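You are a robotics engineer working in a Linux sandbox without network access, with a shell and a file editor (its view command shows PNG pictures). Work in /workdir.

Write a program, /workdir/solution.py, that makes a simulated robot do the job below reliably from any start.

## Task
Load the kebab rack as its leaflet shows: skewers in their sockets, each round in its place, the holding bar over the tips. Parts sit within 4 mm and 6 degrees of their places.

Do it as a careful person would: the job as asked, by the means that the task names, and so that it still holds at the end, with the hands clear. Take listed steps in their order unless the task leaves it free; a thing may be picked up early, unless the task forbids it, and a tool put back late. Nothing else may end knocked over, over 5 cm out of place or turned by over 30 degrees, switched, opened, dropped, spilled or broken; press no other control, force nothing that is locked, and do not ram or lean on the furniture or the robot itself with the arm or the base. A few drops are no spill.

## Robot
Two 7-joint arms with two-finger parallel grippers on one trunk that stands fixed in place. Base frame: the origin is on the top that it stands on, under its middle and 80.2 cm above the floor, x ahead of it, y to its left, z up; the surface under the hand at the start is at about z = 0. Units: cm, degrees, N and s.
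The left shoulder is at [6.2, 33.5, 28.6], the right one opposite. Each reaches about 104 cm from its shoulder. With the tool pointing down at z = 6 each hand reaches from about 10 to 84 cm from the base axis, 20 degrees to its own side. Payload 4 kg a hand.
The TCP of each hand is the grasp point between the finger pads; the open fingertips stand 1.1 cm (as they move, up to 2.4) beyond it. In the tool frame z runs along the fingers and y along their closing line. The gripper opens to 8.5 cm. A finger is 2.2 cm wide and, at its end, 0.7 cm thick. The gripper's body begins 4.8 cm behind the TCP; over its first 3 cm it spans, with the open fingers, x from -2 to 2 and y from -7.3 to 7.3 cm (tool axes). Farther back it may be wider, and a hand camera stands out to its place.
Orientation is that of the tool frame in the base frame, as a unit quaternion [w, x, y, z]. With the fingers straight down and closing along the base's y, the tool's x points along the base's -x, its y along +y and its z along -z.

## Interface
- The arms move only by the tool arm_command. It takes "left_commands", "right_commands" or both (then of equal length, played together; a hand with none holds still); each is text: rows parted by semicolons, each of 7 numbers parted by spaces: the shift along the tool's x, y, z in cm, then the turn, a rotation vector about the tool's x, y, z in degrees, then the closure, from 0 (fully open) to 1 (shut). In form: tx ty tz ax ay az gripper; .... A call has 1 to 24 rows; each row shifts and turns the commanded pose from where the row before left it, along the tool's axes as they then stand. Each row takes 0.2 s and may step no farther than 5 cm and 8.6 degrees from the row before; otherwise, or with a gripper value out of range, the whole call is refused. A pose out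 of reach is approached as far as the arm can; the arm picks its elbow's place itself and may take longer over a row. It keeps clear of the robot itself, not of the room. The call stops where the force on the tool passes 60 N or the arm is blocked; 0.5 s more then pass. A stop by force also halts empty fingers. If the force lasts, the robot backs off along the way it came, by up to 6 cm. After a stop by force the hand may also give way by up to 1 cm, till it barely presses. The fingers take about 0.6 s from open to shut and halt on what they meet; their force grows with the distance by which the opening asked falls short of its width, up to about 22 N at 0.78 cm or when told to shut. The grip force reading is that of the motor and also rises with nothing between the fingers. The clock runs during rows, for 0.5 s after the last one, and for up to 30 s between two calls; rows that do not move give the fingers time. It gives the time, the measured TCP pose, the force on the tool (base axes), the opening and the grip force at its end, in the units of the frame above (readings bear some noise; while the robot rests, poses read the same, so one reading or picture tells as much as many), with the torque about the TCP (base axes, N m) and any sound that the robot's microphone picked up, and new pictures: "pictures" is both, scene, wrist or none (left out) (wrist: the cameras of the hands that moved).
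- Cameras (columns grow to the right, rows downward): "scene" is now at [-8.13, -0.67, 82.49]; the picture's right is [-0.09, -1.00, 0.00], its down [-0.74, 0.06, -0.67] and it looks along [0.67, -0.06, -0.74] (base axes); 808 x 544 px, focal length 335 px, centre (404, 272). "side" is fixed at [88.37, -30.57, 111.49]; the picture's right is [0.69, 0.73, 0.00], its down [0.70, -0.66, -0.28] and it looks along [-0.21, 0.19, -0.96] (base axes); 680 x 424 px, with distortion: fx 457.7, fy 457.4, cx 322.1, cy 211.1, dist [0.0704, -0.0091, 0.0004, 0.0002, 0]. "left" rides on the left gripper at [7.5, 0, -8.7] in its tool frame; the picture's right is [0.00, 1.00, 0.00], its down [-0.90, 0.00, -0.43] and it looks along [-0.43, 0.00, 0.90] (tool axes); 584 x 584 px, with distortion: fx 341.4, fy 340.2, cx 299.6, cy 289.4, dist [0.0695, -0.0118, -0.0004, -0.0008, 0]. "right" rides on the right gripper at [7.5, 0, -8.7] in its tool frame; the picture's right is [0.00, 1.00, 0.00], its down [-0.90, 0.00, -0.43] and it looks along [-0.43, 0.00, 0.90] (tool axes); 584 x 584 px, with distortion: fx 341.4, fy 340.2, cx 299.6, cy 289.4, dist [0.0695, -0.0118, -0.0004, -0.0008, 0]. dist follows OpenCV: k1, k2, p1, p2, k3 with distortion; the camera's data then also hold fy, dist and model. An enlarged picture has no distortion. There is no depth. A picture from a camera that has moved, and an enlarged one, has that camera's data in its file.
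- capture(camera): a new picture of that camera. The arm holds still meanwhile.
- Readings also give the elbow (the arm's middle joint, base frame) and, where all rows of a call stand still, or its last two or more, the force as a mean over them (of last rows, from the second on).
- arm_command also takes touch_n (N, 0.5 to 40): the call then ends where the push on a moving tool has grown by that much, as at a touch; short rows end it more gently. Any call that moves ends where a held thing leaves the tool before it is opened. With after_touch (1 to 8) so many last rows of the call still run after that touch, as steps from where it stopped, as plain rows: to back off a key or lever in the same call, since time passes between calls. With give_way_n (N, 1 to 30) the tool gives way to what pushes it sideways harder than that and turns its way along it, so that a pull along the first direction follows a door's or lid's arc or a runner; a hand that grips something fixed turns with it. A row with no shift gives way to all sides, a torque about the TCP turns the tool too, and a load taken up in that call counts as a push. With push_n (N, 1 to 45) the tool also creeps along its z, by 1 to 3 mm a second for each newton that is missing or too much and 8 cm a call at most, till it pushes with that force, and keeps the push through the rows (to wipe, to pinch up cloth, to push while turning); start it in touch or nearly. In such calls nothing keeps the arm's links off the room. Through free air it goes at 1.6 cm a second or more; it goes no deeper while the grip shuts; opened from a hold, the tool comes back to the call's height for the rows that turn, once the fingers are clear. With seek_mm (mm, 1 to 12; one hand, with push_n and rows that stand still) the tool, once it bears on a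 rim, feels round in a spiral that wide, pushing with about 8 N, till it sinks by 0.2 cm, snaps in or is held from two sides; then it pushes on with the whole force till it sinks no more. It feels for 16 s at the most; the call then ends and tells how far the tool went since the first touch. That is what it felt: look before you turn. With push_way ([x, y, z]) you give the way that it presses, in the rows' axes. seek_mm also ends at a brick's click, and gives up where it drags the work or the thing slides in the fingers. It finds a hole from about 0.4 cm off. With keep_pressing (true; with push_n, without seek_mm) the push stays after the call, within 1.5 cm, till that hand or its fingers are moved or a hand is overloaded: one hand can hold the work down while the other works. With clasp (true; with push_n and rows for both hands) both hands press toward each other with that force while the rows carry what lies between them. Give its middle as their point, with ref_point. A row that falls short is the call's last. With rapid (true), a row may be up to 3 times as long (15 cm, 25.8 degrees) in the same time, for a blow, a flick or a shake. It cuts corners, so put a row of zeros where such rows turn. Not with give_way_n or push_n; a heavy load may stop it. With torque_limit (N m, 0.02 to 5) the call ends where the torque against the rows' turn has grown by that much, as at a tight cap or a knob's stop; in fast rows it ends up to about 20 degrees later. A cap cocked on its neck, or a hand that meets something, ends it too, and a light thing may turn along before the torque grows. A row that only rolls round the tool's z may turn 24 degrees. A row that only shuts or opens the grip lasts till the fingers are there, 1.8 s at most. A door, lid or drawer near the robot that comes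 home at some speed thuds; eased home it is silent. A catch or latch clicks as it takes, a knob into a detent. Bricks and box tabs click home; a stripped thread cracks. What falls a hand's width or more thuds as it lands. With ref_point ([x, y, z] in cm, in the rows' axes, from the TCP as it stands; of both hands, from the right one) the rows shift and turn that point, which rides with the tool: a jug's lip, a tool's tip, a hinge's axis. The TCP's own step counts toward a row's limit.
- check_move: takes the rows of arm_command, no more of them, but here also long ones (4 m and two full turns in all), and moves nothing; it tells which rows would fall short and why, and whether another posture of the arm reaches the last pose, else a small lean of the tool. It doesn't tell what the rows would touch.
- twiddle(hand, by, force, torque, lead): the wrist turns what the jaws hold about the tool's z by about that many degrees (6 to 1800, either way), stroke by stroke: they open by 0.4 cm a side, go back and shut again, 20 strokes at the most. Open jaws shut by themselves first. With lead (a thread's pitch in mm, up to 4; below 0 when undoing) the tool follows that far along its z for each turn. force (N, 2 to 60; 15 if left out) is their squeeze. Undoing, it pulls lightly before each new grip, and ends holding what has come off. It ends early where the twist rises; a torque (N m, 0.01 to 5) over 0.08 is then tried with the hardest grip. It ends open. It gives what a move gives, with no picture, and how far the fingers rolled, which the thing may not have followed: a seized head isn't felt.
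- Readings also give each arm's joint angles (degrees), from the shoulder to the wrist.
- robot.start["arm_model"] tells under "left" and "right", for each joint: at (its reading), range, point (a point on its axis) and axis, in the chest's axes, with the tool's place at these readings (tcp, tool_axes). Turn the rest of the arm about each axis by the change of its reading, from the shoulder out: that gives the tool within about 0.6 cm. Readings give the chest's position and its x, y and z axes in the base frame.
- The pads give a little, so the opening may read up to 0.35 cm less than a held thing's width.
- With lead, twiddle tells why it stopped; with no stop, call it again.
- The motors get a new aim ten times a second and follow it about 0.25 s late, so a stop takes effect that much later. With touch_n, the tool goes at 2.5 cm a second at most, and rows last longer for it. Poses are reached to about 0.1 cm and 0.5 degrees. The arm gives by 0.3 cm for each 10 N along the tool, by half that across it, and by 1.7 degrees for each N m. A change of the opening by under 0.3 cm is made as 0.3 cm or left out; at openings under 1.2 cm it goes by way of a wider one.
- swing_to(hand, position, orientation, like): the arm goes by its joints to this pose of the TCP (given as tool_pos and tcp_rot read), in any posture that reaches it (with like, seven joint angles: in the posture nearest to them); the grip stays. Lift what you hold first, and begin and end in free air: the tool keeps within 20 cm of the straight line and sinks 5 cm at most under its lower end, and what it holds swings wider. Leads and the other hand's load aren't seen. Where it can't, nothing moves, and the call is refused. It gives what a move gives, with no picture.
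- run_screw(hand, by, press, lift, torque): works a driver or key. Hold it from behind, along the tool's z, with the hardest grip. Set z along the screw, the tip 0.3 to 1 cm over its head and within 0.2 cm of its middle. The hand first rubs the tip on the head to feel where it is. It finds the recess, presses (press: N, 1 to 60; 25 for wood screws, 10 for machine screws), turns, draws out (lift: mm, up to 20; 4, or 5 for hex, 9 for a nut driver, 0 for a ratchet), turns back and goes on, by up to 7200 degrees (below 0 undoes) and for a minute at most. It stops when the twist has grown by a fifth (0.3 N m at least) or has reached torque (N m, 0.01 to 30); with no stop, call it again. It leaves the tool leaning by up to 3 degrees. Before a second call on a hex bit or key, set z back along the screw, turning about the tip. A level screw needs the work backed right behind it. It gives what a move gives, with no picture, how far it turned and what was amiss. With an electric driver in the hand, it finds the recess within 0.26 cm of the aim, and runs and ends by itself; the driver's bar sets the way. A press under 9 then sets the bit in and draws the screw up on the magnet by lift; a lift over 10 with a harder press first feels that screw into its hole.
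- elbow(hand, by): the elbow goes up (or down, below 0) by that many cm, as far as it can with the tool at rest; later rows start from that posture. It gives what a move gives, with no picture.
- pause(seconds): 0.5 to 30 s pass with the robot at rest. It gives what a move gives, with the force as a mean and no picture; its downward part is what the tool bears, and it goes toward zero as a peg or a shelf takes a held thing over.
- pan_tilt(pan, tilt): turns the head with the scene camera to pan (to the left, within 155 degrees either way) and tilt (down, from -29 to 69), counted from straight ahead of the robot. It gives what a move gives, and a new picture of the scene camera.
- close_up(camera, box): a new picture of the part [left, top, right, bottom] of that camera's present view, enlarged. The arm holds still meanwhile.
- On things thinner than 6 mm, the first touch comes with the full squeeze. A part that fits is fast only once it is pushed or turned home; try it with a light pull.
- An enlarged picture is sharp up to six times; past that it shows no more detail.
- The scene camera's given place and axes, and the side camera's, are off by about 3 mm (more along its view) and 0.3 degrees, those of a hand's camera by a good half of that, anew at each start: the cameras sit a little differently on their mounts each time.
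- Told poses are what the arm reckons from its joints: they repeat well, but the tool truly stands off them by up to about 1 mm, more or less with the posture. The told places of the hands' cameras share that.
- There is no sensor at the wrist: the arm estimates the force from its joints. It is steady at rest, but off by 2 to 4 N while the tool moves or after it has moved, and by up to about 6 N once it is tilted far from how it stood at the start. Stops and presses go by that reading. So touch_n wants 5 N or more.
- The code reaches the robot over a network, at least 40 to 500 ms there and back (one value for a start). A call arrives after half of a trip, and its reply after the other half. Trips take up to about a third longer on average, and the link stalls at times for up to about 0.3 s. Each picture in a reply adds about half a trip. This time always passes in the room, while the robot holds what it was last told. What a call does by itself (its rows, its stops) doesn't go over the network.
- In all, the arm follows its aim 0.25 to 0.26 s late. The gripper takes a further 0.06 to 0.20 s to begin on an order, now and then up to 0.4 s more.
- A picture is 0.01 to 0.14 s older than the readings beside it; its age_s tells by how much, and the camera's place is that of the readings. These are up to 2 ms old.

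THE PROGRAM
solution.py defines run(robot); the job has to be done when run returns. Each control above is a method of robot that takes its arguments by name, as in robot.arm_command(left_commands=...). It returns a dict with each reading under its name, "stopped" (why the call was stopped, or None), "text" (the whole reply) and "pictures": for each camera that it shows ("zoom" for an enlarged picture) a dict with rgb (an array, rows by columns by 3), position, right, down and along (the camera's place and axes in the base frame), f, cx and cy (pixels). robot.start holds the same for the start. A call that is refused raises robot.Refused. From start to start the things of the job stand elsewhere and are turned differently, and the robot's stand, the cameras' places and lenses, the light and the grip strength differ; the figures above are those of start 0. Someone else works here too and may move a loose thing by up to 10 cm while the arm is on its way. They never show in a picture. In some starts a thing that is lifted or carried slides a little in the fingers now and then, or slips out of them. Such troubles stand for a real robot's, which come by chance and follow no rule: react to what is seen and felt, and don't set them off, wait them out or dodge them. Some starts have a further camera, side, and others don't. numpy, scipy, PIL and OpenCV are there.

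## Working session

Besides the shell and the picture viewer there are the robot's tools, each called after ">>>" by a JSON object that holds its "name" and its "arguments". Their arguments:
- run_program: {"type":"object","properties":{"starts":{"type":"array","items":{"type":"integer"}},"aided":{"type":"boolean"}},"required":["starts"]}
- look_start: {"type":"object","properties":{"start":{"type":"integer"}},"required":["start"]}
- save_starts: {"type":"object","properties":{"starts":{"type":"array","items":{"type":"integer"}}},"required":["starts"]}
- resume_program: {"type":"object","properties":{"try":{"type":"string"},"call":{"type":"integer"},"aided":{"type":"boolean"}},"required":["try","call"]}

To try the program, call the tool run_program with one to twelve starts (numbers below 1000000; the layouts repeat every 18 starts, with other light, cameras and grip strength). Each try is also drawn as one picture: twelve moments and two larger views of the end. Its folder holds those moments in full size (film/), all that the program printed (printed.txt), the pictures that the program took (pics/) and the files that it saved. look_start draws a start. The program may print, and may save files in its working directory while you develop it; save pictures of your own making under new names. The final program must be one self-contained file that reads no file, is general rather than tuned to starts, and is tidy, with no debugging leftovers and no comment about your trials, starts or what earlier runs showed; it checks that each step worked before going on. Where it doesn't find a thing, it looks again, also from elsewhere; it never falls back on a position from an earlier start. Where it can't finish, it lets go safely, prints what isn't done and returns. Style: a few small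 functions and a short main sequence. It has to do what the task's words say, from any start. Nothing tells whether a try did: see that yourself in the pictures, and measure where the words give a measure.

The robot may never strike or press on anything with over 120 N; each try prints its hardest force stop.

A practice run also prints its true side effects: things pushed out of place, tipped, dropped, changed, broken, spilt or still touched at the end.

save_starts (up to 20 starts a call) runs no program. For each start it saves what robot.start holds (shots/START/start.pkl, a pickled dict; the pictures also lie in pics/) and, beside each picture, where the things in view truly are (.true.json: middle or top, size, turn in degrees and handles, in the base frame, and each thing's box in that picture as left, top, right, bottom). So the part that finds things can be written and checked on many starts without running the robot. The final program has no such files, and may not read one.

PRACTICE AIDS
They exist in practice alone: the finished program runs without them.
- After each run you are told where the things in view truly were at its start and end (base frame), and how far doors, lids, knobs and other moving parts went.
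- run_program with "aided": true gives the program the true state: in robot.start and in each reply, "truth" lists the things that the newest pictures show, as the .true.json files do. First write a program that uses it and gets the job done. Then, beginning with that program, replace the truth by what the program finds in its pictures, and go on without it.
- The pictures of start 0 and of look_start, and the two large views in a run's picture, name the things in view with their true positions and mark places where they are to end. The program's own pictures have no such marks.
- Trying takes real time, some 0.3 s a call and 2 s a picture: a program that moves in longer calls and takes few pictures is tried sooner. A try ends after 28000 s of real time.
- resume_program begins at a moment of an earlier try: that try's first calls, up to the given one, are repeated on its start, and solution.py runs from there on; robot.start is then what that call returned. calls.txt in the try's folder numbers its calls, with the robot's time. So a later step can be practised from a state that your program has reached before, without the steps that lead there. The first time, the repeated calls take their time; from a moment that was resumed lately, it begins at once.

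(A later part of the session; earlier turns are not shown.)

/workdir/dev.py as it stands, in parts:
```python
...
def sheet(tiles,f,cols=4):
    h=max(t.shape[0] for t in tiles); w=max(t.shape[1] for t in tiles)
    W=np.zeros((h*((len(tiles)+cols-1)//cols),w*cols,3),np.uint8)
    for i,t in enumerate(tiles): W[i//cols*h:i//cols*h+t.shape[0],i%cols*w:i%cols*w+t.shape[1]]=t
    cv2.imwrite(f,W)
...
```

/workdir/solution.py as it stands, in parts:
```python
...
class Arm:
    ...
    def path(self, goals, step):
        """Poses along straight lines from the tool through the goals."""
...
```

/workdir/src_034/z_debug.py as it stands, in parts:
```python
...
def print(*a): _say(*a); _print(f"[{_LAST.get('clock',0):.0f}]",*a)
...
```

View /workdir/v/show.png

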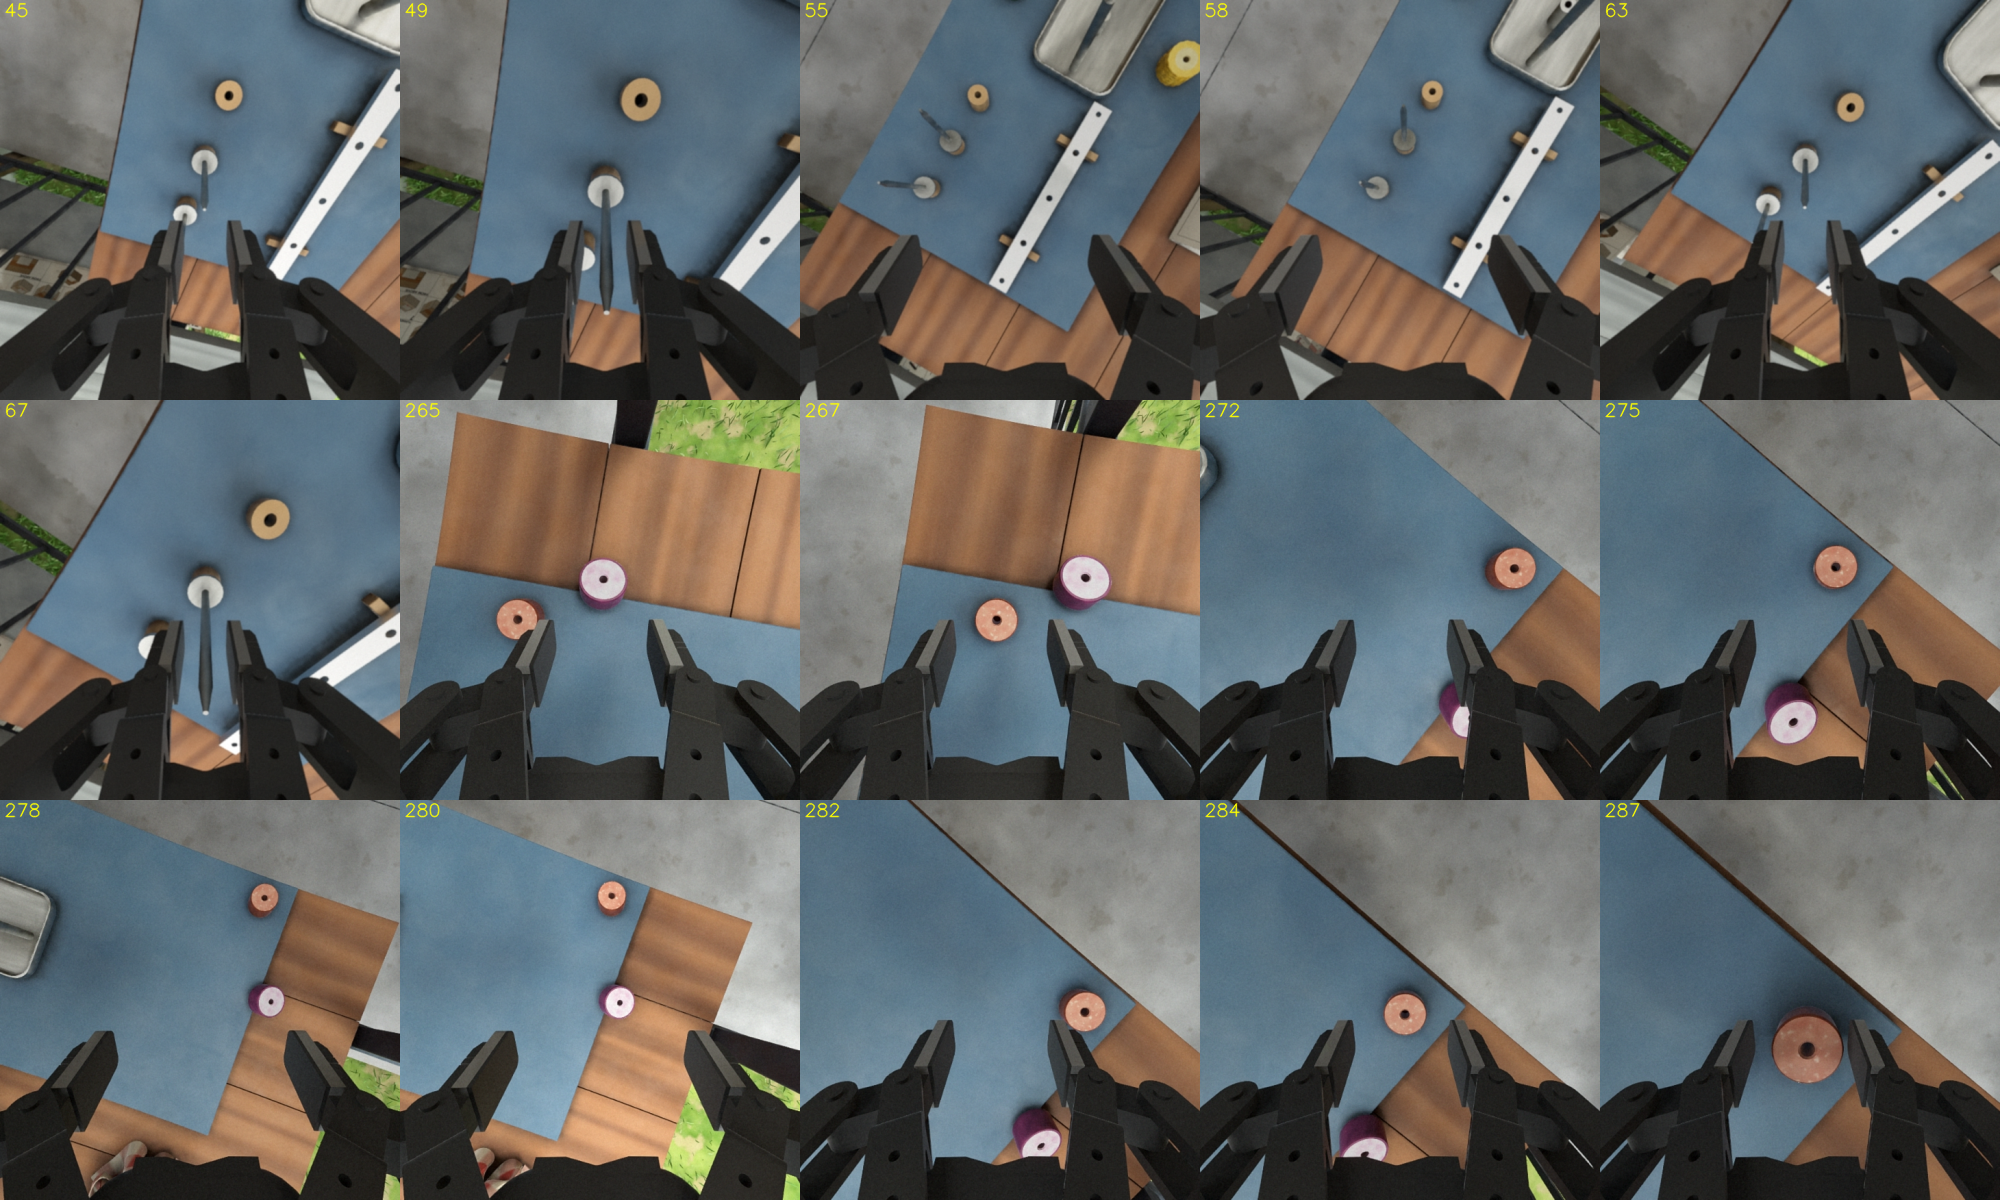

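>>> {"name": "run_program", "arguments": {"starts": [212,213,214,215,216,217,218,219,220,221,222,229], "aided": false}}

```text
start 212: the program ran to its end; ended at 699 s after 297 calls; force stops 0; side effects: none; picture: runs/036_start212/film.png
truly, at the start (base frame, cm): steel skewer middle [67.5, 16.0, 7.8], turned 90.0 degrees; steel skewer middle [67.5, 23.0, 7.8], turned 90.0 degrees; steel skewer middle [67.5, 30.0, 7.8], turned 90.0 degrees; corn round middle [57.5, -26.9, 2.2], turned 169.0 degrees; onion round middle [43.3, -31.7, 2.2], turned -78.0 degrees; zucchini round middle [50.8, -49.1, 2.2], turned 128.0 degrees; sausage round middle [64.2, -30.8, 2.2], turned -177.0 degrees; corn round middle [66.1, -44.3, 2.2], turned 20.0 degrees; sausage round middle [48.9, -40.4, 2.2], turned 176.0 degrees; zucchini round middle [72.5, -18.3, 2.2], turned 41.0 degrees; sausage round middle [76.2, -46.6, 2.2], turned 52.0 degrees; onion round middle [75.1, -26.1, 2.2], turned -35.0 degrees; holding bar middle [52.5, 23.0, 2.6], turned 90.0 degrees; kebab leaflet middle [27.3, -10.9, 13.3], turned 86.0 degrees; kebab rack middle [58.5, -7.0, 7.6], turned 90.0 degrees; blue prep board middle [59.0, -7.0, 1.7], turned 90.0 degrees
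truly, at the end (base frame, cm): steel skewer middle [58.5, -14.0, 8.4], turned 20.0 degrees; steel skewer middle [58.5, -7.0, 8.4], turned -18.0 degrees; steel skewer middle [58.5, 0.0, 8.4], turned -40.0 degrees; corn round middle [58.6, -14.0, 5.6], turned 174.0 degrees; onion round middle [58.5, 0.1, 10.4], turned -54.0 degrees; zucchini round middle [58.6, -14.0, 10.4], turned 31.0 degrees; sausage round middle [58.5, -14.0, 8.0], turned -175.0 degrees; corn round middle [58.4, -7.0, 8.0], turned 77.0 degrees; sausage round middle [58.5, 0.1, 8.0], turned -162.0 degrees; zucchini round middle [58.5, 0.0, 5.6], turned 76.0 degrees; sausage round middle [58.5, -7.0, 10.4], turned 92.0 degrees; onion round middle [58.5, -7.0, 5.6], turned 122.0 degrees; holding bar middle [58.5, -7.0, 13.0], turned -90.0 degrees; tea towel middle [25.2, -47.9, 2.3], its own corners [[35.9, -48.9, 0.3], [29.6, -38.6, 0.4], [29.6, -45.0, 6.1], [12.4, -63.4, 0.8]], 23% lying open
Trying again: the corn has left the fingers.
The rack is loaded.

start 213: the program ran to its end; ended at 673 s after 308 calls; force stops 0; side effects: none; picture: runs/036_start213/film.png
truly, at the start (base frame, cm): steel skewer middle [62.5, 21.0, 7.8], turned 90.0 degrees; steel skewer middle [62.5, 28.0, 7.8], turned 90.0 degrees; steel skewer middle [62.5, 35.0, 7.8], turned 90.0 degrees; corn round middle [37.5, -11.7, 2.2], turned -41.0 degrees; onion round middle [64.8, 1.7, 2.2], turned 67.0 degrees; zucchini round middle [58.8, -24.4, 2.2], turned 97.0 degrees; sausage round middle [67.6, -16.7, 2.2], turned -80.0 degrees; corn round middle [66.3, -41.3, 2.2], turned 75.0 degrees; sausage round middle [59.4, -46.8, 2.2], turned 40.0 degrees; zucchini round middle [39.3, -41.0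, 2.2], turned -153.0 degrees; sausage round middle [39.8, -19.4, 2.2], turned 145.0 degrees; onion round middle [47.1, -38.9, 2.2], turned 75.0 degrees; holding bar middle [47.5, 28.0, 2.6], turned 90.0 degrees; kebab rack middle [53.5, -2.0, 7.6], turned 90.0 degrees; kebab leaflet middle [21.3, 0.9, 13.3], turned 90.0 degrees; blue prep board middle [54.0, -2.0, 1.7], turned 90.0 degrees
truly, at the end (base frame, cm): steel skewer middle [53.5, -9.0, 8.4], turned 52.0 degrees; steel skewer middle [53.5, -2.0, 8.4], turned 121.0 degrees; steel skewer middle [53.5, 5.0, 8.4], turned 70.0 degrees; corn round middle [53.6, -9.0, 5.6], turned -35.0 degrees; onion round middle [53.5, -1.9, 5.6], turned -78.0 degrees; zucchini round middle [53.5, 5.1, 5.6], turned 141.0 degrees; sausage round middle [53.5, -9.0, 8.0], turned 56.0 degrees; corn round middle [53.5, -2.0, 8.0], turned -105.0 degrees; sausage round middle [53.5, -1.9, 10.4], turned -155.0 degrees; zucchini round middle [53.5, -8.9, 10.4], turned 50.0 degrees; sausage round middle [53.5, 5.1, 8.0], turned 175.0 degrees; onion round middle [53.5, 5.0, 10.4], turned 104.0 degrees; holding bar middle [53.5, -2.0, 13.0], turned 90.0 degrees; tea towel middle [20.2, -42.9, 2.3], its own corners [[30.9, -43.9, 0.3], [24.6, -33.6, 0.4], [24.6, -40.0, 6.1], [7.4, -58.4, 0.8]], 23% lying open
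Trying again: the bar did not come up.
The rack is loaded.

start 214: the program ran to its end; ended at 635 s after 299 calls; force stops 0; side effects: none; picture: runs/036_start214/film.png
truly, at the start (base frame, cm): steel skewer middle [62.5, 21.0, 7.8], turned 90.0 degrees; steel skewer middle [62.5, 28.0, 7.8], turned 90.0 degrees; steel skewer middle [62.5, 35.0, 7.8], turned 90.0 degrees; corn round middle [41.6, -44.5, 2.2], turned 140.0 degrees; onion round middle [52.9, -24.5, 2.2], turned -94.0 degrees; zucchini round middle [37.5, -18.0, 2.2], turned 87.0 degrees; sausage round middle [61.2, -24.1, 2.2], turned 17.0 degrees; corn round middle [38.3, 1.2, 2.2], turned -55.0 degrees; sausage round middle [37.9, -10.6, 2.2], turned 33.0 degrees; zucchini round middle [40.4, -31.2, 2.2], turned -50.0 degrees; sausage round middle [64.3, -34.2, 2.2], turned 174.0 degrees; onion round middle [67.6, -47.9, 1.9], turned 139.0 degrees; holding bar middle [47.5, 28.0, 2.6], turned 90.0 degrees; kebab rack middle [53.5, -2.0, 7.6], turned 90.0 degrees; blue prep board middle [54.0, -2.0, 1.7], turned 90.0 degrees; kebab leaflet middle [19.4, -3.3, 13.3], turned 90.0 degrees
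truly, at the end (base frame, cm): steel skewer middle [53.5, -9.0, 8.4], turned 51.0 degrees; steel skewer middle [53.5, -2.0, 8.4], turned -80.0 degrees; steel skewer middle [53.5, 5.0, 8.4], turned 32.0 degrees; corn round middle [53.4, -2.0, 8.0], turned 177.0 degrees; onion round middle [53.5, -2.1, 5.6], turned -54.0 degrees; zucchini round middle [53.5, 4.9, 5.6], turned 117.0 degrees; sausage round middle [53.5, 4.9, 8.0], turned 47.0 degrees; corn round middle [53.5, -9.1, 5.6], turned -104.0 degrees; sausage round middle [53.5, -8.9, 8.0], turned 104.0 degrees; zucchini round middle [53.5, -9.0, 10.4], turned -30.0 degrees; sausage round middle [53.5, -2.1, 10.4], turned -159.0 degrees; onion round middle [53.4, 5.0, 10.4], turned -35.0 degrees; holding bar middle [53.5, -2.0, 13.0], turned 90.0 degrees; tea towel middle [20.2, -42.9, 2.3], its own corners [[30.9, -43.9, 0.3], [24.6, -33.6, 0.4], [24.6, -40.0, 6.1], [7.4, -58.4, 0.8]], 23% lying open
Trying again: the zucchini has moved.
The rack is loaded.

start 215: the program ran to its end; ended at 624 s after 281 calls; force stops 0; side effects: none; picture: runs/036_start215/film.png
truly, at the start (base frame, cm): steel skewer middle [67.5, 16.0, 7.8], turned 90.0 degrees; steel skewer middle [67.5, 23.0, 7.8], turned 90.0 degrees; steel skewer middle [67.5, 30.0, 7.8], turned 90.0 degrees; corn round middle [42.7, -15.3, 2.2], turned -25.0 degrees; onion round middle [59.8, -37.8, 2.2], turned 21.0 degrees; zucchini round middle [59.9, -28.4, 2.2], turned -6.0 degrees; sausage round middle [68.1, -27.7, 2.2], turned 13.0 degrees; corn round middle [72.4, -35.2, 2.2], turned -91.0 degrees; sausage round middle [69.0, -15.1, 2.2], turned -47.0 degrees; zucchini round middle [53.0, -26.8, 2.2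], turned 125.0 degrees; sausage round middle [45.1, -31.7, 2.2], turned -12.0 degrees; onion round middle [44.0, -24.4, 2.2], turned 178.0 degrees; holding bar middle [52.5, 23.0, 2.6], turned 90.0 degrees; kebab rack middle [58.5, -7.0, 7.6], turned 90.0 degrees; kebab leaflet middle [26.0, -3.1, 13.3], turned 92.0 degrees; blue prep board middle [59.0, -7.0, 1.7], turned 90.0 degrees
truly, at the end (base frame, cm): steel skewer middle [58.5, -14.0, 8.4], turned 99.0 degrees; steel skewer middle [58.5, -7.0, 8.4], turned 110.0 degrees; steel skewer middle [58.5, 0.0, 8.4], turned 42.0 degrees; corn round middle [58.5, -14.0, 5.6], turned 35.0 degrees; onion round middle [58.6, -0.1, 10.4], turned -179.0 degrees; zucchini round middle [58.5, -14.0, 10.4], turned 9.0 degrees; sausage round middle [58.5, -0.1, 8.0], turned 53.0 degrees; corn round middle [58.5, -7.1, 8.0], turned 55.0 degrees; sausage round middle [58.5, -14.0, 8.0], turned 78.0 degrees; zucchini round middle [58.5, 0.0, 5.6], turned -84.0 degrees; sausage round middle [58.4, -7.1, 10.4], turned 10.0 degrees; onion round middle [58.5, -6.9, 5.6], turned -145.0 degrees; holding bar middle [58.5, -7.1, 13.0], turned -90.0 degrees; tea towel middle [25.2, -47.9, 2.3], its own corners [[35.9, -48.9, 0.3], [29.6, -38.6, 0.4], [29.6, -45.0, 6.1], [12.4, -63.4, 0.8]], 23% lying open
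The rack is loaded.

start 216: the program ran to its end; ended at 745 s after 294 calls; force stops 0; side effects: none; picture: runs/036_start216/film.png
truly, at the start (base frame, cm): steel skewer middle [67.5, 16.0, 7.8], turned 90.0 degrees; steel skewer middle [67.5, 23.0, 7.8], turned 90.0 degrees; steel skewer middle [67.5, 30.0, 7.8], turned 90.0 degrees; corn round middle [75.7, -26.5, 2.2], turned -61.0 degrees; onion round middle [43.0, -30.4, 2.2], turned 38.0 degrees; zucchini round middle [73.3, -52.9, 1.9], turned -155.0 degrees; sausage round middle [59.2, -29.6, 2.2], turned 109.0 degrees; corn round middle [46.6, -21.4, 2.2], turned -177.0 degrees; sausage round middle [46.9, -10.1, 2.2], turned 56.0 degrees; zucchini round middle [48.3, -41.8, 2.2], turned 82.0 degrees; sausage round middle [64.3, -45.6, 2.2], turned 89.0 degrees; onion round middle [74.6, -15.5, 2.2], turned -74.0 degrees; holding bar middle [52.5, 23.0, 2.6], turned 90.0 degrees; kebab leaflet middle [27.0, -11.6, 13.3], turned 93.0 degrees; tea towel middle [25.2, -47.9, 2.3], its own corners [[35.9, -48.9, 0.3], [29.6, -38.6, 0.4], [29.6, -45.0, 6.1], [12.4, -63.4, 0.8]], 23% lying open; kebab rack middle [58.5, -7.0, 7.6], turned 90.0 degrees
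truly, at the end (base frame, cm): steel skewer middle [58.5, -14.0, 8.4], turned 20.0 degrees; steel skewer middle [58.5, -7.0, 8.4], turned 110.0 degrees; steel skewer middle [58.5, 0.0, 8.4], turned 60.0 degrees; corn round middle [58.6, -7.0, 8.0], turned 80.0 degrees; onion round middle [58.6, 0.1, 10.4], turned 66.0 degrees; zucchini round middle [58.5, -13.9, 10.4], turned 1.0 degrees; sausage round middle [58.5, 0.0, 8.0], turned 126.0 degrees; corn round middle [58.6, -14.0, 5.6], turned -148.0 degrees; sausage round middle [58.5, -14.0, 8.0], turned -53.0 degrees; zucchini round middle [58.5, 0.0, 5.6], turned -87.0 degrees; sausage round middle [58.5, -7.1, 10.4], turned 119.0 degrees; onion round middle [58.5, -7.0, 5.6], turned -34.0 degrees; holding bar middle [58.5, -7.1, 13.0], turned 90.0 degrees; tea towel middle [25.2, -47.9, 2.3], its own corners [[35.9, -48.9, 0.3], [29.6, -38.6, 0.4], [29.6, -45.0, 6.1], [12.4, -63.4, 0.8]], 23% lying open
The rack is loaded.

start 217: the program ran to its end; ended at 664 s after 289 calls; force stops 0; side effects: none; picture: runs/036_start217/film.png
truly, at the start (base frame, cm): steel skewer middle [62.5, 21.0, 7.8], turned 90.0 degrees; steel skewer middle [62.5, 28.0, 7.8], turned 90.0 degrees; steel skewer middle [62.5, 35.0, 7.8], turned 90.0 degrees; corn round middle [56.0, -22.8, 2.2], turned 61.0 degrees; onion round middle [65.3, -30.5, 2.2], turned -109.0 degrees; zucchini round middle [37.7, -26.3, 2.2], turned 26.0 degrees; sausage round middle [64.3, -45.0, 2.2], turned -1.0 degrees; corn round middle [42.4, -18.4, 2.2], turned 78.0 degrees; sausage round middle [43.6, -10.9, 2.2], turned -6.0 degrees; zucchini round middle [65.5, -10.4, 2.2], turned -178.0 degrees; sausage round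 middle [56.4, -47.9, 1.9], turned 106.0 degrees; onion round middle [70.6, -38.4, 2.2], turned -15.0 degrees; holding bar middle [47.5, 28.0, 2.6], turned 90.0 degrees; kebab rack middle [53.5, -2.0, 7.6], turned 90.0 degrees; blue prep board middle [54.0, -2.0, 1.7], turned 90.0 degrees; kebab leaflet middle [19.9, 0.8, 13.3], turned 100.0 degrees
truly, at the end (base frame, cm): steel skewer middle [53.5, -9.0, 8.4], turned 19.0 degrees; steel skewer middle [53.5, -2.0, 8.4], turned -48.0 degrees; steel skewer middle [53.5, 5.0, 8.4], turned -60.0 degrees; corn round middle [53.5, -2.0, 8.0], turned 90.0 degrees; onion round middle [53.5, -2.0, 5.6], turned 63.0 degrees; zucchini round middle [53.5, -8.9, 10.4], turned 83.0 degrees; sausage round middle [53.5, 5.1, 8.0], turned -171.0 degrees; corn round middle [53.5, -8.9, 5.6], turned 101.0 degrees; sausage round middle [53.5, -8.9, 8.0], turned -114.0 degrees; zucchini round middle [53.6, 5.0, 5.6], turned -31.0 degrees; sausage round middle [53.5, -2.0, 10.4], turned -76.0 degrees; onion round middle [53.5, 5.1, 10.4], turned 26.0 degrees; holding bar middle [53.6, -1.9, 13.0], turned 90.0 degrees; tea towel middle [20.2, -42.9, 2.3], its own corners [[30.9, -43.9, 0.3], [24.6, -33.6, 0.4], [24.6, -40.0, 6.1], [7.4, -58.4, 0.8]], 23% lying open
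The rack is loaded.

start 218: the program ran to its end; ended at 638 s after 283 calls; force stops 0; side effects: none; picture: runs/036_start218/film.png
truly, at the start (base frame, cm): steel skewer middle [62.5, 21.0, 7.8], turned 90.0 degrees; steel skewer middle [62.5, 28.0, 7.8], turned 90.0 degrees; steel skewer middle [62.5, 35.0, 7.8], turned 90.0 degrees; corn round middle [39.8, -35.2, 2.2], turned 53.0 degrees; onion round middle [66.6, -27.6, 2.2], turned 135.0 degrees; zucchini round middle [50.4, -34.2, 2.2], turned -72.0 degrees; sausage round middle [63.0, -43.6, 2.2], turned -143.0 degrees; corn round middle [41.6, 4.3, 2.2], turned -4.0 degrees; sausage round middle [38.6, -18.5, 2.2], turned 127.0 degrees; zucchini round middle [66.0, 5.1, 2.2], turned 149.0 degrees; sausage round middle [68.1, -19.9, 2.2], turned 34.0 degrees; onion round middle [56.2, -48.0, 1.9], turned 74.0 degrees; holding bar middle [47.5, 28.0, 2.6], turned 90.0 degrees; kebab leaflet middle [20.5, 3.2, 13.3], turned 91.0 degrees; kebab rack middle [53.5, -2.0, 7.6], turned 90.0 degrees; blue prep board middle [54.0, -2.0, 1.7], turned 90.0 degrees
truly, at the end (base frame, cm): steel skewer middle [53.5, -9.0, 8.4], turned -100.0 degrees; steel skewer middle [53.5, -2.0, 8.4], turned -61.0 degrees; steel skewer middle [53.5, 5.0, 8.4], turned 82.0 degrees; corn round middle [53.5, -2.0, 8.0], turned 87.0 degrees; onion round middle [53.5, -2.0, 5.6], turned -178.0 degrees; zucchini round middle [53.4, -8.9, 10.4], turned 95.0 degrees; sausage round middle [53.5, -2.0, 10.4], turned 38.0 degrees; corn round middle [53.5, -9.1, 5.6], turned 105.0 degrees; sausage round middle [53.4, -9.0, 8.0], turned 179.0 degrees; zucchini round middle [53.5, 5.0, 5.6], turned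 26.0 degrees; sausage round middle [53.5, 4.9, 8.0], turned 63.0 degrees; onion round middle [53.5, 5.0, 10.4], turned -95.0 degrees; holding bar middle [53.5, -2.1, 13.0], turned 90.0 degrees; tea towel middle [20.2, -42.9, 2.3], its own corners [[30.9, -43.9, 0.3], [24.6, -33.6, 0.4], [24.6, -40.0, 6.1], [7.4, -58.4, 0.8]], 23% lying open
The rack is loaded.

start 219: the program ran to its end; ended at 786 s after 303 calls; force stops 0; side effects: none; picture: runs/036_start219/film.png
truly, at the start (base frame, cm): steel skewer middle [62.5, 21.0, 7.8], turned 90.0 degrees; steel skewer middle [62.5, 28.0, 7.8], turned 90.0 degrees; steel skewer middle [62.5, 35.0, 7.8], turned 90.0 degrees; corn round middle [42.5, -20.1, 2.2], turned 18.0 degrees; onion round middle [70.7, -44.6, 2.2], turned -108.0 degrees; zucchini round middle [44.2, -45.2, 2.2], turned 32.0 degrees; sausage round middle [63.8, -29.9, 2.2], turned -21.0 degrees; corn round middle [40.9, -7.0, 2.2], turned -118.0 degrees; sausage round middle [62.2, -45.0, 2.2], turned -112.0 degrees; zucchini round middle [40.5, -38.8, 2.2], turned -97.0 degrees; sausage round middle [51.8, -35.9, 2.2], turned -66.0 degrees; onion round middle [70.6, -20.5, 2.2], turned -91.0 degrees; holding bar middle [47.5, 28.0, 2.6], turned 90.0 degrees; kebab rack middle [53.5, -2.0, 7.6], turned 90.0 degrees; blue prep board middle [54.0, -2.0, 1.7], turned 90.0 degrees; kebab leaflet middle [21.0, -5.3, 13.3], turned 82.0 degrees
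truly, at the end (base frame, cm): steel skewer middle [53.5, -9.0, 8.4], turned 11.0 degrees; steel skewer middle [53.5, -2.0, 8.4], turned -61.0 degrees; steel skewer middle [53.5, 5.0, 8.4], turned -71.0 degrees; corn round middle [53.6, -1.9, 8.0], turned 30.0 degrees; onion round middle [53.6, 5.0, 10.4], turned 64.0 degrees; zucchini round middle [53.5, -9.0, 10.4], turned 60.0 degrees; sausage round middle [53.5, -9.0, 8.0], turned -5.0 degrees; corn round middle [53.6, -9.0, 5.6], turned -112.0 degrees; sausage round middle [53.5, -2.0, 10.4], turned 52.0 degrees; zucchini round middle [53.6, 5.1, 5.6], turned -92.0 degrees; sausage round middle [53.4, 5.0, 8.0], turned 113.0 degrees; onion round middle [53.5, -2.0, 5.6], turned -50.0 degrees; holding bar middle [53.5, -2.0, 13.0], turned 90.0 degrees; tea towel middle [20.2, -42.9, 2.3], its own corners [[30.9, -43.9, 0.3], [24.6, -33.6, 0.4], [24.6, -40.0, 6.1], [7.4, -58.4, 0.8]], 23% lying open
Trying again: the sausage has moved.
The rack is loaded.

start 220: the program ran to its end; ended at 656 s after 283 calls; force stops 0; side effects: none; picture: runs/036_start220/film.png
truly, at the start (base frame, cm): steel skewer middle [62.5, 21.0, 7.8], turned 90.0 degrees; steel skewer middle [62.5, 28.0, 7.8], turned 90.0 degrees; steel skewer middle [62.5, 35.0, 7.8], turned 90.0 degrees; corn round middle [43.3, -16.7, 2.2], turned -175.0 degrees; onion round middle [68.2, -19.7, 2.2], turned -38.0 degrees; zucchini round middle [49.5, -30.1, 2.2], turned 167.0 degrees; sausage round middle [67.6, -38.4, 2.2], turned -53.0 degrees; corn round middle [67.7, -29.9, 2.2], turned 131.0 degrees; sausage round middle [41.9, -6.1, 2.2], turned -150.0 degrees; zucchini round middle [57.8, -36.7, 2.2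], turned 44.0 degrees; sausage round middle [50.4, -43.6, 2.2], turned -148.0 degrees; onion round middle [40.7, -38.8, 2.2], turned 77.0 degrees; holding bar middle [47.5, 28.0, 2.6], turned 90.0 degrees; kebab rack middle [53.5, -2.0, 7.6], turned 90.0 degrees; blue prep board middle [54.0, -2.0, 1.7], turned 90.0 degrees; kebab leaflet middle [19.8, -1.2, 13.3], turned 79.0 degrees
truly, at the end (base frame, cm): steel skewer middle [53.5, -9.0, 8.4], turned 19.0 degrees; steel skewer middle [53.5, -2.0, 8.4], turned 38.0 degrees; steel skewer middle [53.5, 5.0, 8.4], turned 92.0 degrees; corn round middle [53.4, -9.0, 5.6], turned 70.0 degrees; onion round middle [53.5, -2.0, 5.6], turned 1.0 degrees; zucchini round middle [53.5, 5.0, 5.6], turned -25.0 degrees; sausage round middle [53.5, 5.0, 8.0], turned 117.0 degrees; corn round middle [53.5, -2.0, 8.0], turned -60.0 degrees; sausage round middle [53.5, -9.0, 8.0], turned 88.0 degrees; zucchini round middle [53.5, -9.1, 10.4], turned 74.0 degrees; sausage round middle [53.5, -2.1, 10.4], turned 32.0 degrees; onion round middle [53.5, 5.1, 10.4], turned 66.0 degrees; holding bar middle [53.6, -1.9, 13.0], turned 90.0 degrees; tea towel middle [20.2, -42.9, 2.3], its own corners [[30.9, -43.9, 0.3], [24.6, -33.6, 0.4], [24.6, -40.0, 6.1], [7.4, -58.4, 0.8]], 23% lying open
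The rack is loaded.

start 221: the program ran to its end; ended at 675 s after 305 calls; force stops 0; side effects: none; picture: runs/036_start221/film.png
truly, at the start (base frame, cm): steel skewer middle [67.5, 36.0, 7.8], turned 90.0 degrees; steel skewer middle [67.5, 43.0, 7.8], turned 90.0 degrees; steel skewer middle [67.5, 50.0, 7.8], turned 90.0 degrees; corn round middle [43.1, -26.4, 2.2], turned -114.0 degrees; onion round middle [66.7, -31.7, 2.2], turned 161.0 degrees; zucchini round middle [48.0, 3.1, 2.2], turned -169.0 degrees; sausage round middle [62.1, -6.9, 2.2], turned -31.0 degrees; corn round middle [44.8, 15.4, 2.2], turned 159.0 degrees; sausage round middle [75.7, -1.0, 2.2], turned 140.0 degrees; zucchini round middle [75.3, -14.7, 2.2], turned -86.0 degrees; sausage round middle [43.4, -19.3, 2.2], turned -4.0 degrees; onion round middle [70.3, 15.0, 2.2], turned -135.0 degrees; holding bar middle [52.5, 43.0, 2.6], turned 90.0 degrees; kebab leaflet middle [27.9, 8.7, 13.3], turned 90.0 degrees; kebab rack middle [58.5, 13.0, 7.6], turned 90.0 degrees; tea towel middle [25.2, -27.9, 2.3], its own corners [[35.9, -28.9, 0.3], [29.6, -18.6, 0.4], [29.6, -25.0, 6.1], [12.4, -43.4, 0.8]], 23% lying open
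truly, at the end (base frame, cm): steel skewer middle [58.5, 6.0, 8.4], turned 88.0 degrees; steel skewer middle [58.5, 13.0, 8.4], turned -59.0 degrees; steel skewer middle [58.5, 20.0, 8.4], turned 60.0 degrees; corn round middle [58.5, 13.1, 8.0], turned -142.0 degrees; onion round middle [58.5, 20.0, 10.4], turned -62.0 degrees; zucchini round middle [58.6, 20.0, 5.6], turned -70.0 degrees; sausage round middle [58.5, 5.9, 8.0], turned -29.0 degrees; corn round middle [58.5, 6.0, 5.6], turned 127.0 degrees; sausage round middle [58.5, 19.9, 8.0], turned -135.0 degrees; zucchini round middle [58.4, 6.0, 10.4], turned -64.0 degrees; sausage round middle [58.4, 13.0, 10.4], turned 55.0 degrees; onion round middle [58.6, 13.1, 5.6], turned 97.0 degrees; holding bar middle [58.5, 13.0, 13.0], turned -90.0 degrees; tea towel middle [25.2, -27.9, 2.3], its own corners [[35.9, -28.9, 0.3], [29.6, -18.6, 0.4], [29.6, -25.0, 6.1], [12.4, -43.4, 0.8]], 23% lying open
Trying again: the sausage has left the fingers.
The rack is loaded.

start 222: the program ran to its end; ended at 641 s after 280 calls; force stops 0; side effects: none; picture: runs/036_start222/film.png
truly, at the start (base frame, cm): steel skewer middle [67.5, 36.0, 7.8], turned 90.0 degrees; steel skewer middle [67.5, 43.0, 7.8], turned 90.0 degrees; steel skewer middle [67.5, 50.0, 7.8], turned 90.0 degrees; corn round middle [58.1, -32.8, 2.0], turned -4.0 degrees; onion round middle [69.0, 19.3, 2.2], turned -145.0 degrees; zucchini round middle [68.6, -15.1, 2.2], turned 177.0 degrees; sausage round middle [58.4, -11.1, 2.2], turned -20.0 degrees; corn round middle [73.3, 9.9, 2.2], turned -67.0 degrees; sausage round middle [60.2, -20.7, 2.2], turned 87.0 degrees; zucchini round middle [44.0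, -19.1, 2.2], turned -89.0 degrees; sausage round middle [71.4, -0.3, 2.2], turned 51.0 degrees; onion round middle [47.7, -7.1, 2.2], turned -119.0 degrees; holding bar middle [52.5, 43.0, 2.6], turned 90.0 degrees; kebab leaflet middle [28.3, 12.3, 13.3], turned 93.0 degrees; kebab rack middle [58.5, 13.0, 7.6], turned 90.0 degrees; blue prep board middle [59.0, 13.0, 1.7], turned 90.0 degrees
truly, at the end (base frame, cm): steel skewer middle [58.5, 6.0, 8.4], turned -40.0 degrees; steel skewer middle [58.5, 13.0, 8.4], turned 41.0 degrees; steel skewer middle [58.5, 20.0, 8.4], turned 40.0 degrees; corn round middle [58.5, 13.0, 8.0], turned 155.0 degrees; onion round middle [58.5, 13.1, 5.6], turned 94.0 degrees; zucchini round middle [58.4, 20.0, 5.6], turned 170.0 degrees; sausage round middle [58.5, 20.0, 8.0], turned -28.0 degrees; corn round middle [58.5, 6.0, 5.6], turned 141.0 degrees; sausage round middle [58.5, 13.0, 10.4], turned -134.0 degrees; zucchini round middle [58.4, 6.1, 10.4], turned -39.0 degrees; sausage round middle [58.5, 6.0, 8.0], turned 161.0 degrees; onion round middle [58.5, 20.1, 10.4], turned 149.0 degrees; holding bar middle [58.5, 12.9, 13.0], turned -90.0 degrees; tea towel middle [25.2, -27.9, 2.3], its own corners [[35.9, -28.9, 0.3], [29.6, -18.6, 0.4], [29.6, -25.0, 6.1], [12.4, -43.4, 0.8]], 23% lying open
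The rack is loaded.

start 229: the program ran to its end; ended at 587 s after 269 calls; force stops 0; side effects: none; picture: runs/036_start229/film.png
truly, at the start (base frame, cm): steel skewer middle [43.5, 30.8, 7.8], turned 135.0 degrees; steel skewer middle [38.5, 35.7, 7.8], turned 135.0 degrees; steel skewer middle [33.6, 40.7, 7.8], turned 135.0 degrees; corn round middle [63.9, 16.3, 2.2], turned 118.0 degrees; onion round middle [88.2, -8.9, 2.2], turned 133.0 degrees; zucchini round middle [81.0, -26.2, 2.2], turned 80.0 degrees; sausage round middle [89.3, -19.2, 2.2], turned 117.0 degrees; corn round middle [51.3, -7.4, 2.2], turned 42.0 degrees; sausage round middle [56.1, -10.6, 2.2], turned -47.0 degrees; zucchini round middle [70.0, -2.4, 2.2], turned 166.0 degrees; sausage round middle [61.4, -20.6, 2.2], turned -62.0 degrees; onion round middle [69.0, 9.2, 2.2], turned -20.0 degrees; holding bar middle [27.9, 25.1, 2.6], turned 135.0 degrees; kebab leaflet middle [29.3, -17.7, 13.3], turned 148.0 degrees; kebab rack middle [53.4, 8.1, 7.6], turned 135.0 degrees; blue prep board middle [53.7, 8.5, 1.7], turned 135.0 degrees
truly, at the end (base frame, cm): steel skewer middle [58.3, 3.2, 8.4], turned 88.0 degrees; steel skewer middle [53.4, 8.2, 8.4], turned 50.0 degrees; steel skewer middle [48.4, 13.1, 8.4], turned 29.0 degrees; corn round middle [58.3, 3.2, 5.6], turned 83.0 degrees; onion round middle [48.4, 13.0, 10.4], turned -145.0 degrees; zucchini round middle [58.3, 3.2, 10.4], turned 82.0 degrees; sausage round middle [53.3, 8.1, 10.4], turned 112.0 degrees; corn round middle [53.3, 8.2, 8.0], turned 58.0 degrees; sausage round middle [58.4, 3.2, 8.0], turned 170.0 degrees; zucchini round middle [48.5, 13.1, 5.6], turned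 -174.0 degrees; sausage round middle [48.4, 13.2, 8.0], turned 96.0 degrees; onion round middle [53.4, 8.2, 5.6], turned -130.0 degrees; holding bar middle [53.4, 8.1, 13.0], turned -45.0 degrees; tea towel middle [58.8, -44.3, 2.3], its own corners [[67.0, -37.5, 0.3], [55.3, -34.6, 0.4], [59.8, -39.2, 6.1], [60.7, -64.3, 0.8]], 23% lying open; kebab leaflet middle [29.3, -17.7, 13.3], turned 148.0 degrees
The rack is loaded.
```

```bash
cd /workdir && cmp solution.py sol_035.py && cmp solution.py runs/036_start229/solution.py && echo same; cat > /tmp/m.py <<'EOF'
import glob,cv2,numpy as np,re,sys
sys.path.insert(0,'/workdir')
from dev import sheet
T=[]
for run in ('035_start211','036_start212','036_start221','036_start213'):
    F=sorted(glob.glob(f'/workdir/runs/{run}/pics/*.png'))[13:]
    # a normal cycle is look, look, grasp, hover, zoom, check; find the first gap between zooms that is longer
    z=[i for i,f in enumerate(F) if 'zoom' in f]
    gaps=[(a,b) for a,b in zip(z,z[1:]+[len(F)]) if b-a>(6 if b<len(F) else 8)]
    a,b=gaps[0]; print(run,[f.split('/')[-1][:-4] for f in F[a+2:b]])
    for f in (F[a+4],F[a+5],F[a+6],F[a+8],F[b-1]):
        im=cv2.resize(cv2.imread(f),(380,380),interpolation=cv2.INTER_AREA); cv2.putText(im,run[-3:]+' '+f.split('/')[-1][:3],(4,16),0,0.6,(0,255,255),1,cv2.LINE_AA); T.append(im)
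sheet(T,'/workdir/v/show.png',5)
EOF
python /tmp/m.py
```

```text
same
035_start211 ['159_right', '161_right', '164_right', '170_right', '172_right', '174_right', '176_right', '178_right', '181_right', '183_right', '185_right', '188_right', '190_right', '192_right', '194_right', '197_right', '199_right', '205_left', '207_left', '210_left', '229_right', '231_right', '234_right', '238_right']
036_start212 ['097_right', '099_right', '103_right', '112_right', '115_right', '117_right', '119_right', '122_right', '124_right', '127_right', '132_right']
036_start221 ['254_left', '256_left', '259_left', '267_left', '269_left', '271_left', '273_left', '277_left', '281_left']
036_start213 ['303_left', '305_left', '309_left', '318_right', '320_right', '327_left', '329_left', '332_left', '336_left', '338_left', '346_left']
```

View /workdir/v/show.png

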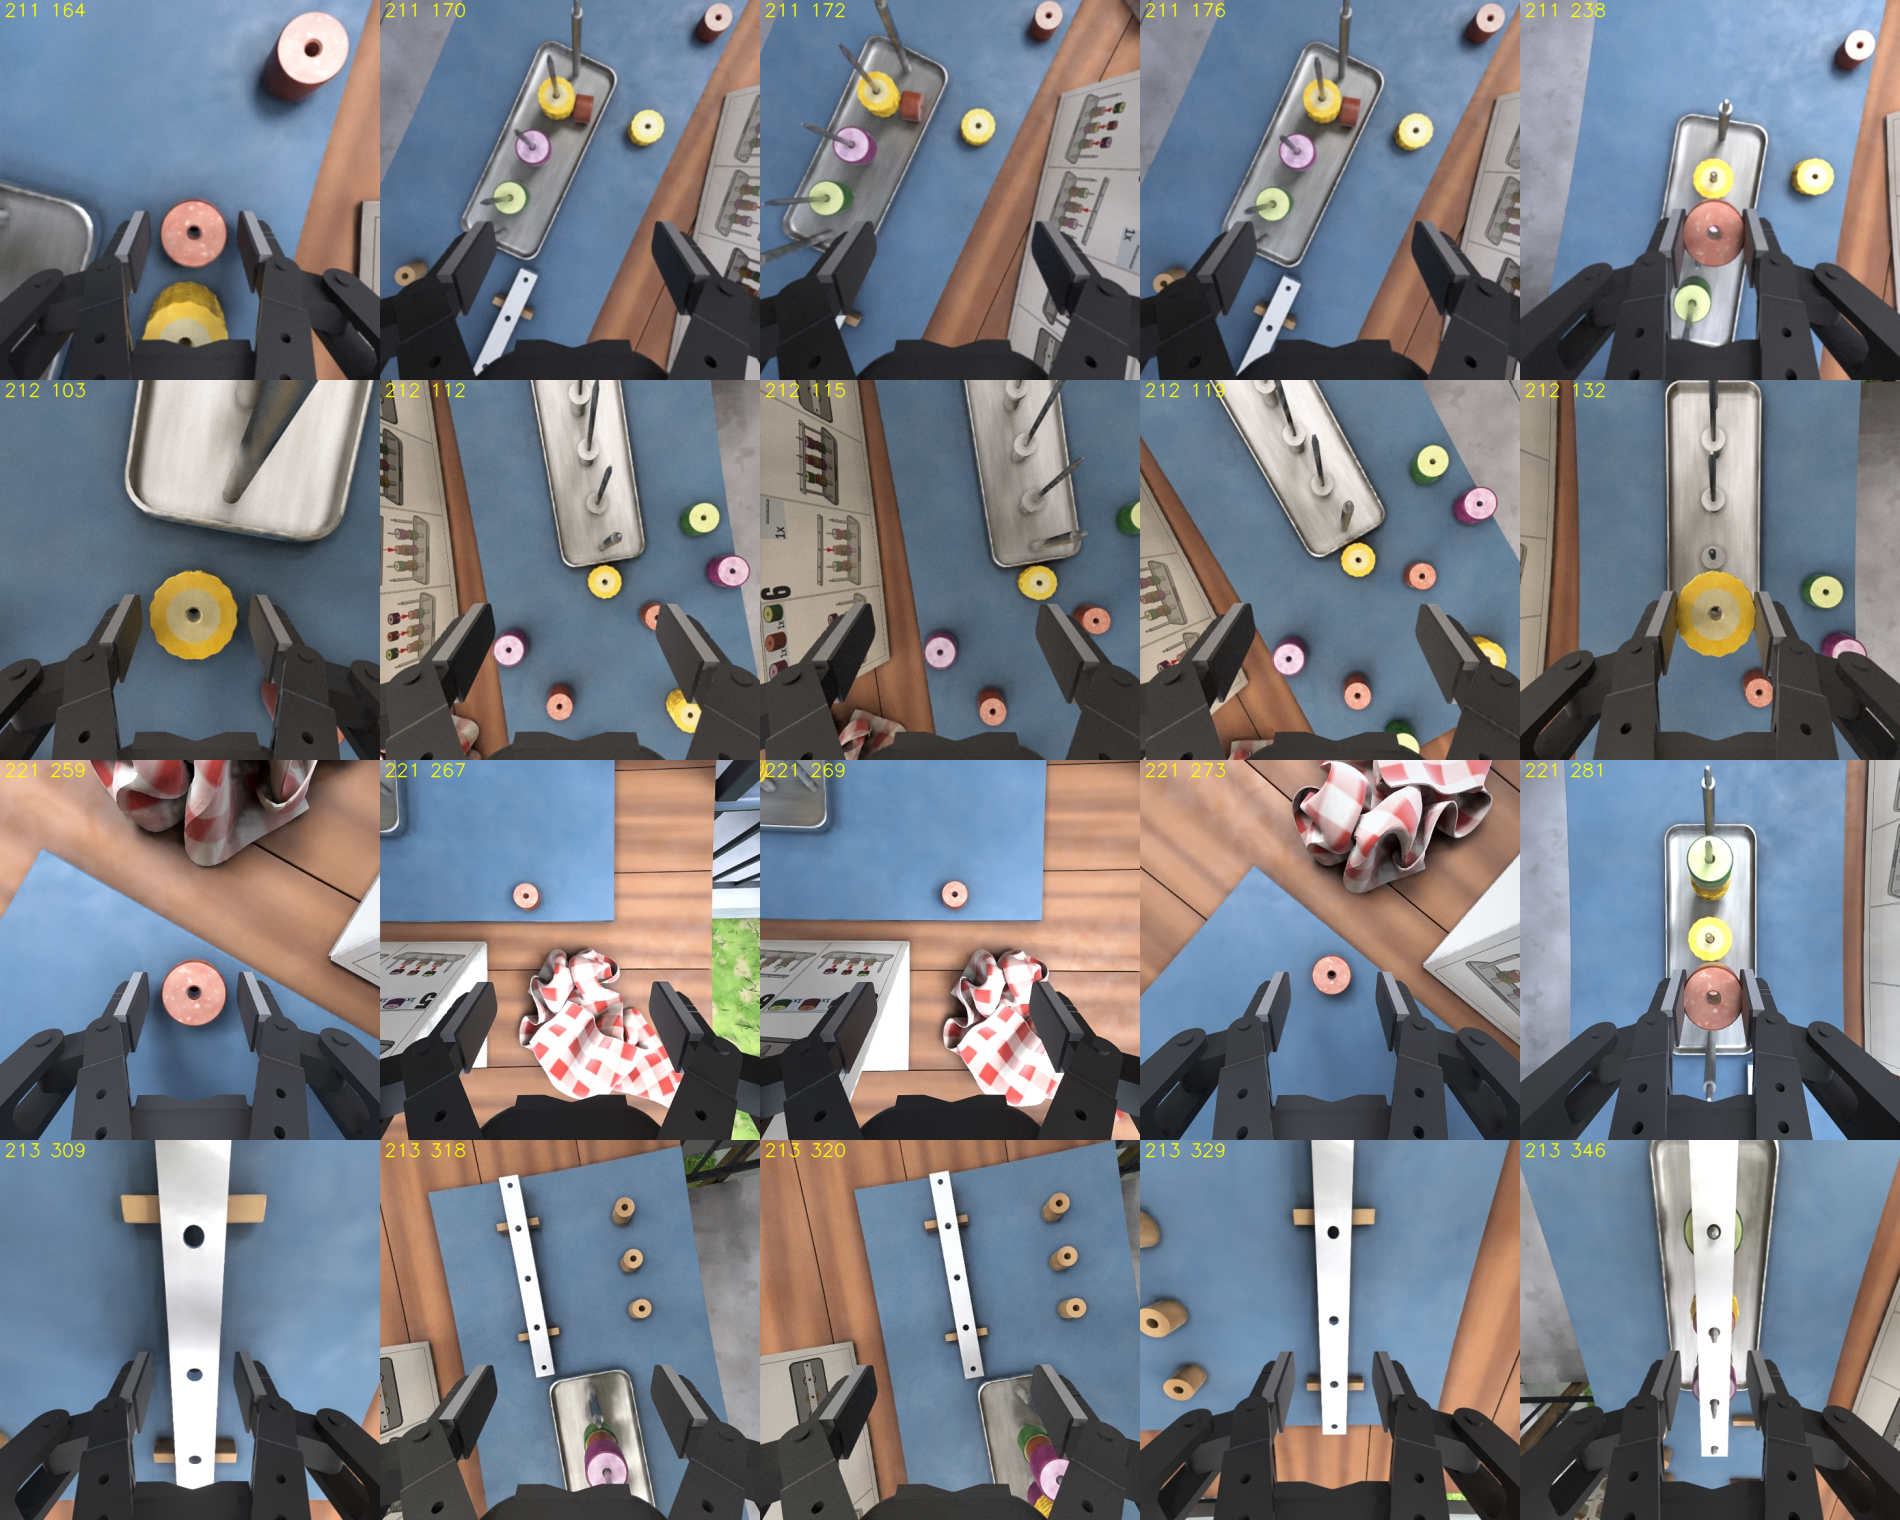

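```bash
cd /workdir && python - <<'EOF'
import cv2,numpy as np,glob
a=cv2.imread('runs/036_start212/pics/115_right.png')[0:470,0:230]; a=cv2.resize(cv2.rotate(a,cv2.ROTATE_90_COUNTERCLOCKWISE),None,fx=2.4,fy=2.4,interpolation=cv2.INTER_CUBIC)
f=sorted(glob.glob('runs/036_start212/film/*.png'))[-1]; b=cv2.imread(f); h,w=b.shape[:2]; b=b[int(h*.38):int(h*.62),int(w*.36):int(w*.64)]; s=a.shape[0]/b.shape[0]; b=cv2.resize(b,(int(b.shape[1]*s),a.shape[0]),interpolation=cv2.INTER_CUBIC)
cv2.imwrite('v/show.png',np.hstack([a,b]))
EOF
grep -n -E "open\(|pickle|truth|import |print\(" solution.py; sed -n '/^def fill/,$p' solution.py
```

```text
6:from collections import Counter, namedtuple
7:from contextlib import suppress
8:from functools import cache
9:from itertools import chain, islice, product
10:from operator import itemgetter
12:import cv2
13:import numpy as np
14:from scipy.spatial import cKDTree
15:from scipy.spatial.transform import Rotation
1201:            print(f"Trying again: {mishap}.")
1217:        print("The rack is loaded.")
1219:        print(f"Stopped, as {trouble}. Not placed:", ", ".join(kind for kind, _ in to_do) or "nothing")
def fill(bench, kind, slot):
    """Fills one slot of the rack; after a mishap it takes stock and tries again."""
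    for _ in range(12):
        try:
            let_go(bench)
            if bench.missing()[kind] and fell_in(bench, kind, slot):
                return bench.add(kind, slot)
            if bench.missing()[kind] or bench.rack is None:
                survey(bench, [kind])
            thing = bench.nearest(kind)
            plan = make_plan(bench, thing, slot)
            if plan is None:
                nudge(bench, thing)
            elif pick(bench, plan):
                if plan.direct:
                    place(bench, plan, slot)
                    return bench.add(kind, slot)
                put_down(bench, plan.arm, raised(bench.rack @ plan.goal, plan.drop))
        except (Mishap, bench.robot.Refused) as mishap:
            print(f"Trying again: {mishap}.")
            bench.setbacks += 1
    raise Mishap(f"the {kind} could not be placed")


def run(robot):
    bench, to_do = Bench(robot), list(SLOTS)
    try:
        for arm in bench.arms:
            arm.go_home()
        find_board(bench)
        survey(bench, bench.wanted)
        while to_do:
            fill(bench, *to_do[0])
            to_do.pop(0)
        bench.park()
        print("The rack is loaded.")
    except (Mishap, robot.Refused) as trouble:
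        print(f"Stopped, as {trouble}. Not placed:", ", ".join(kind for kind, _ in to_do) or "nothing")
        with suppress(Mishap, robot.Refused):
            let_go(bench)
            bench.park()
```

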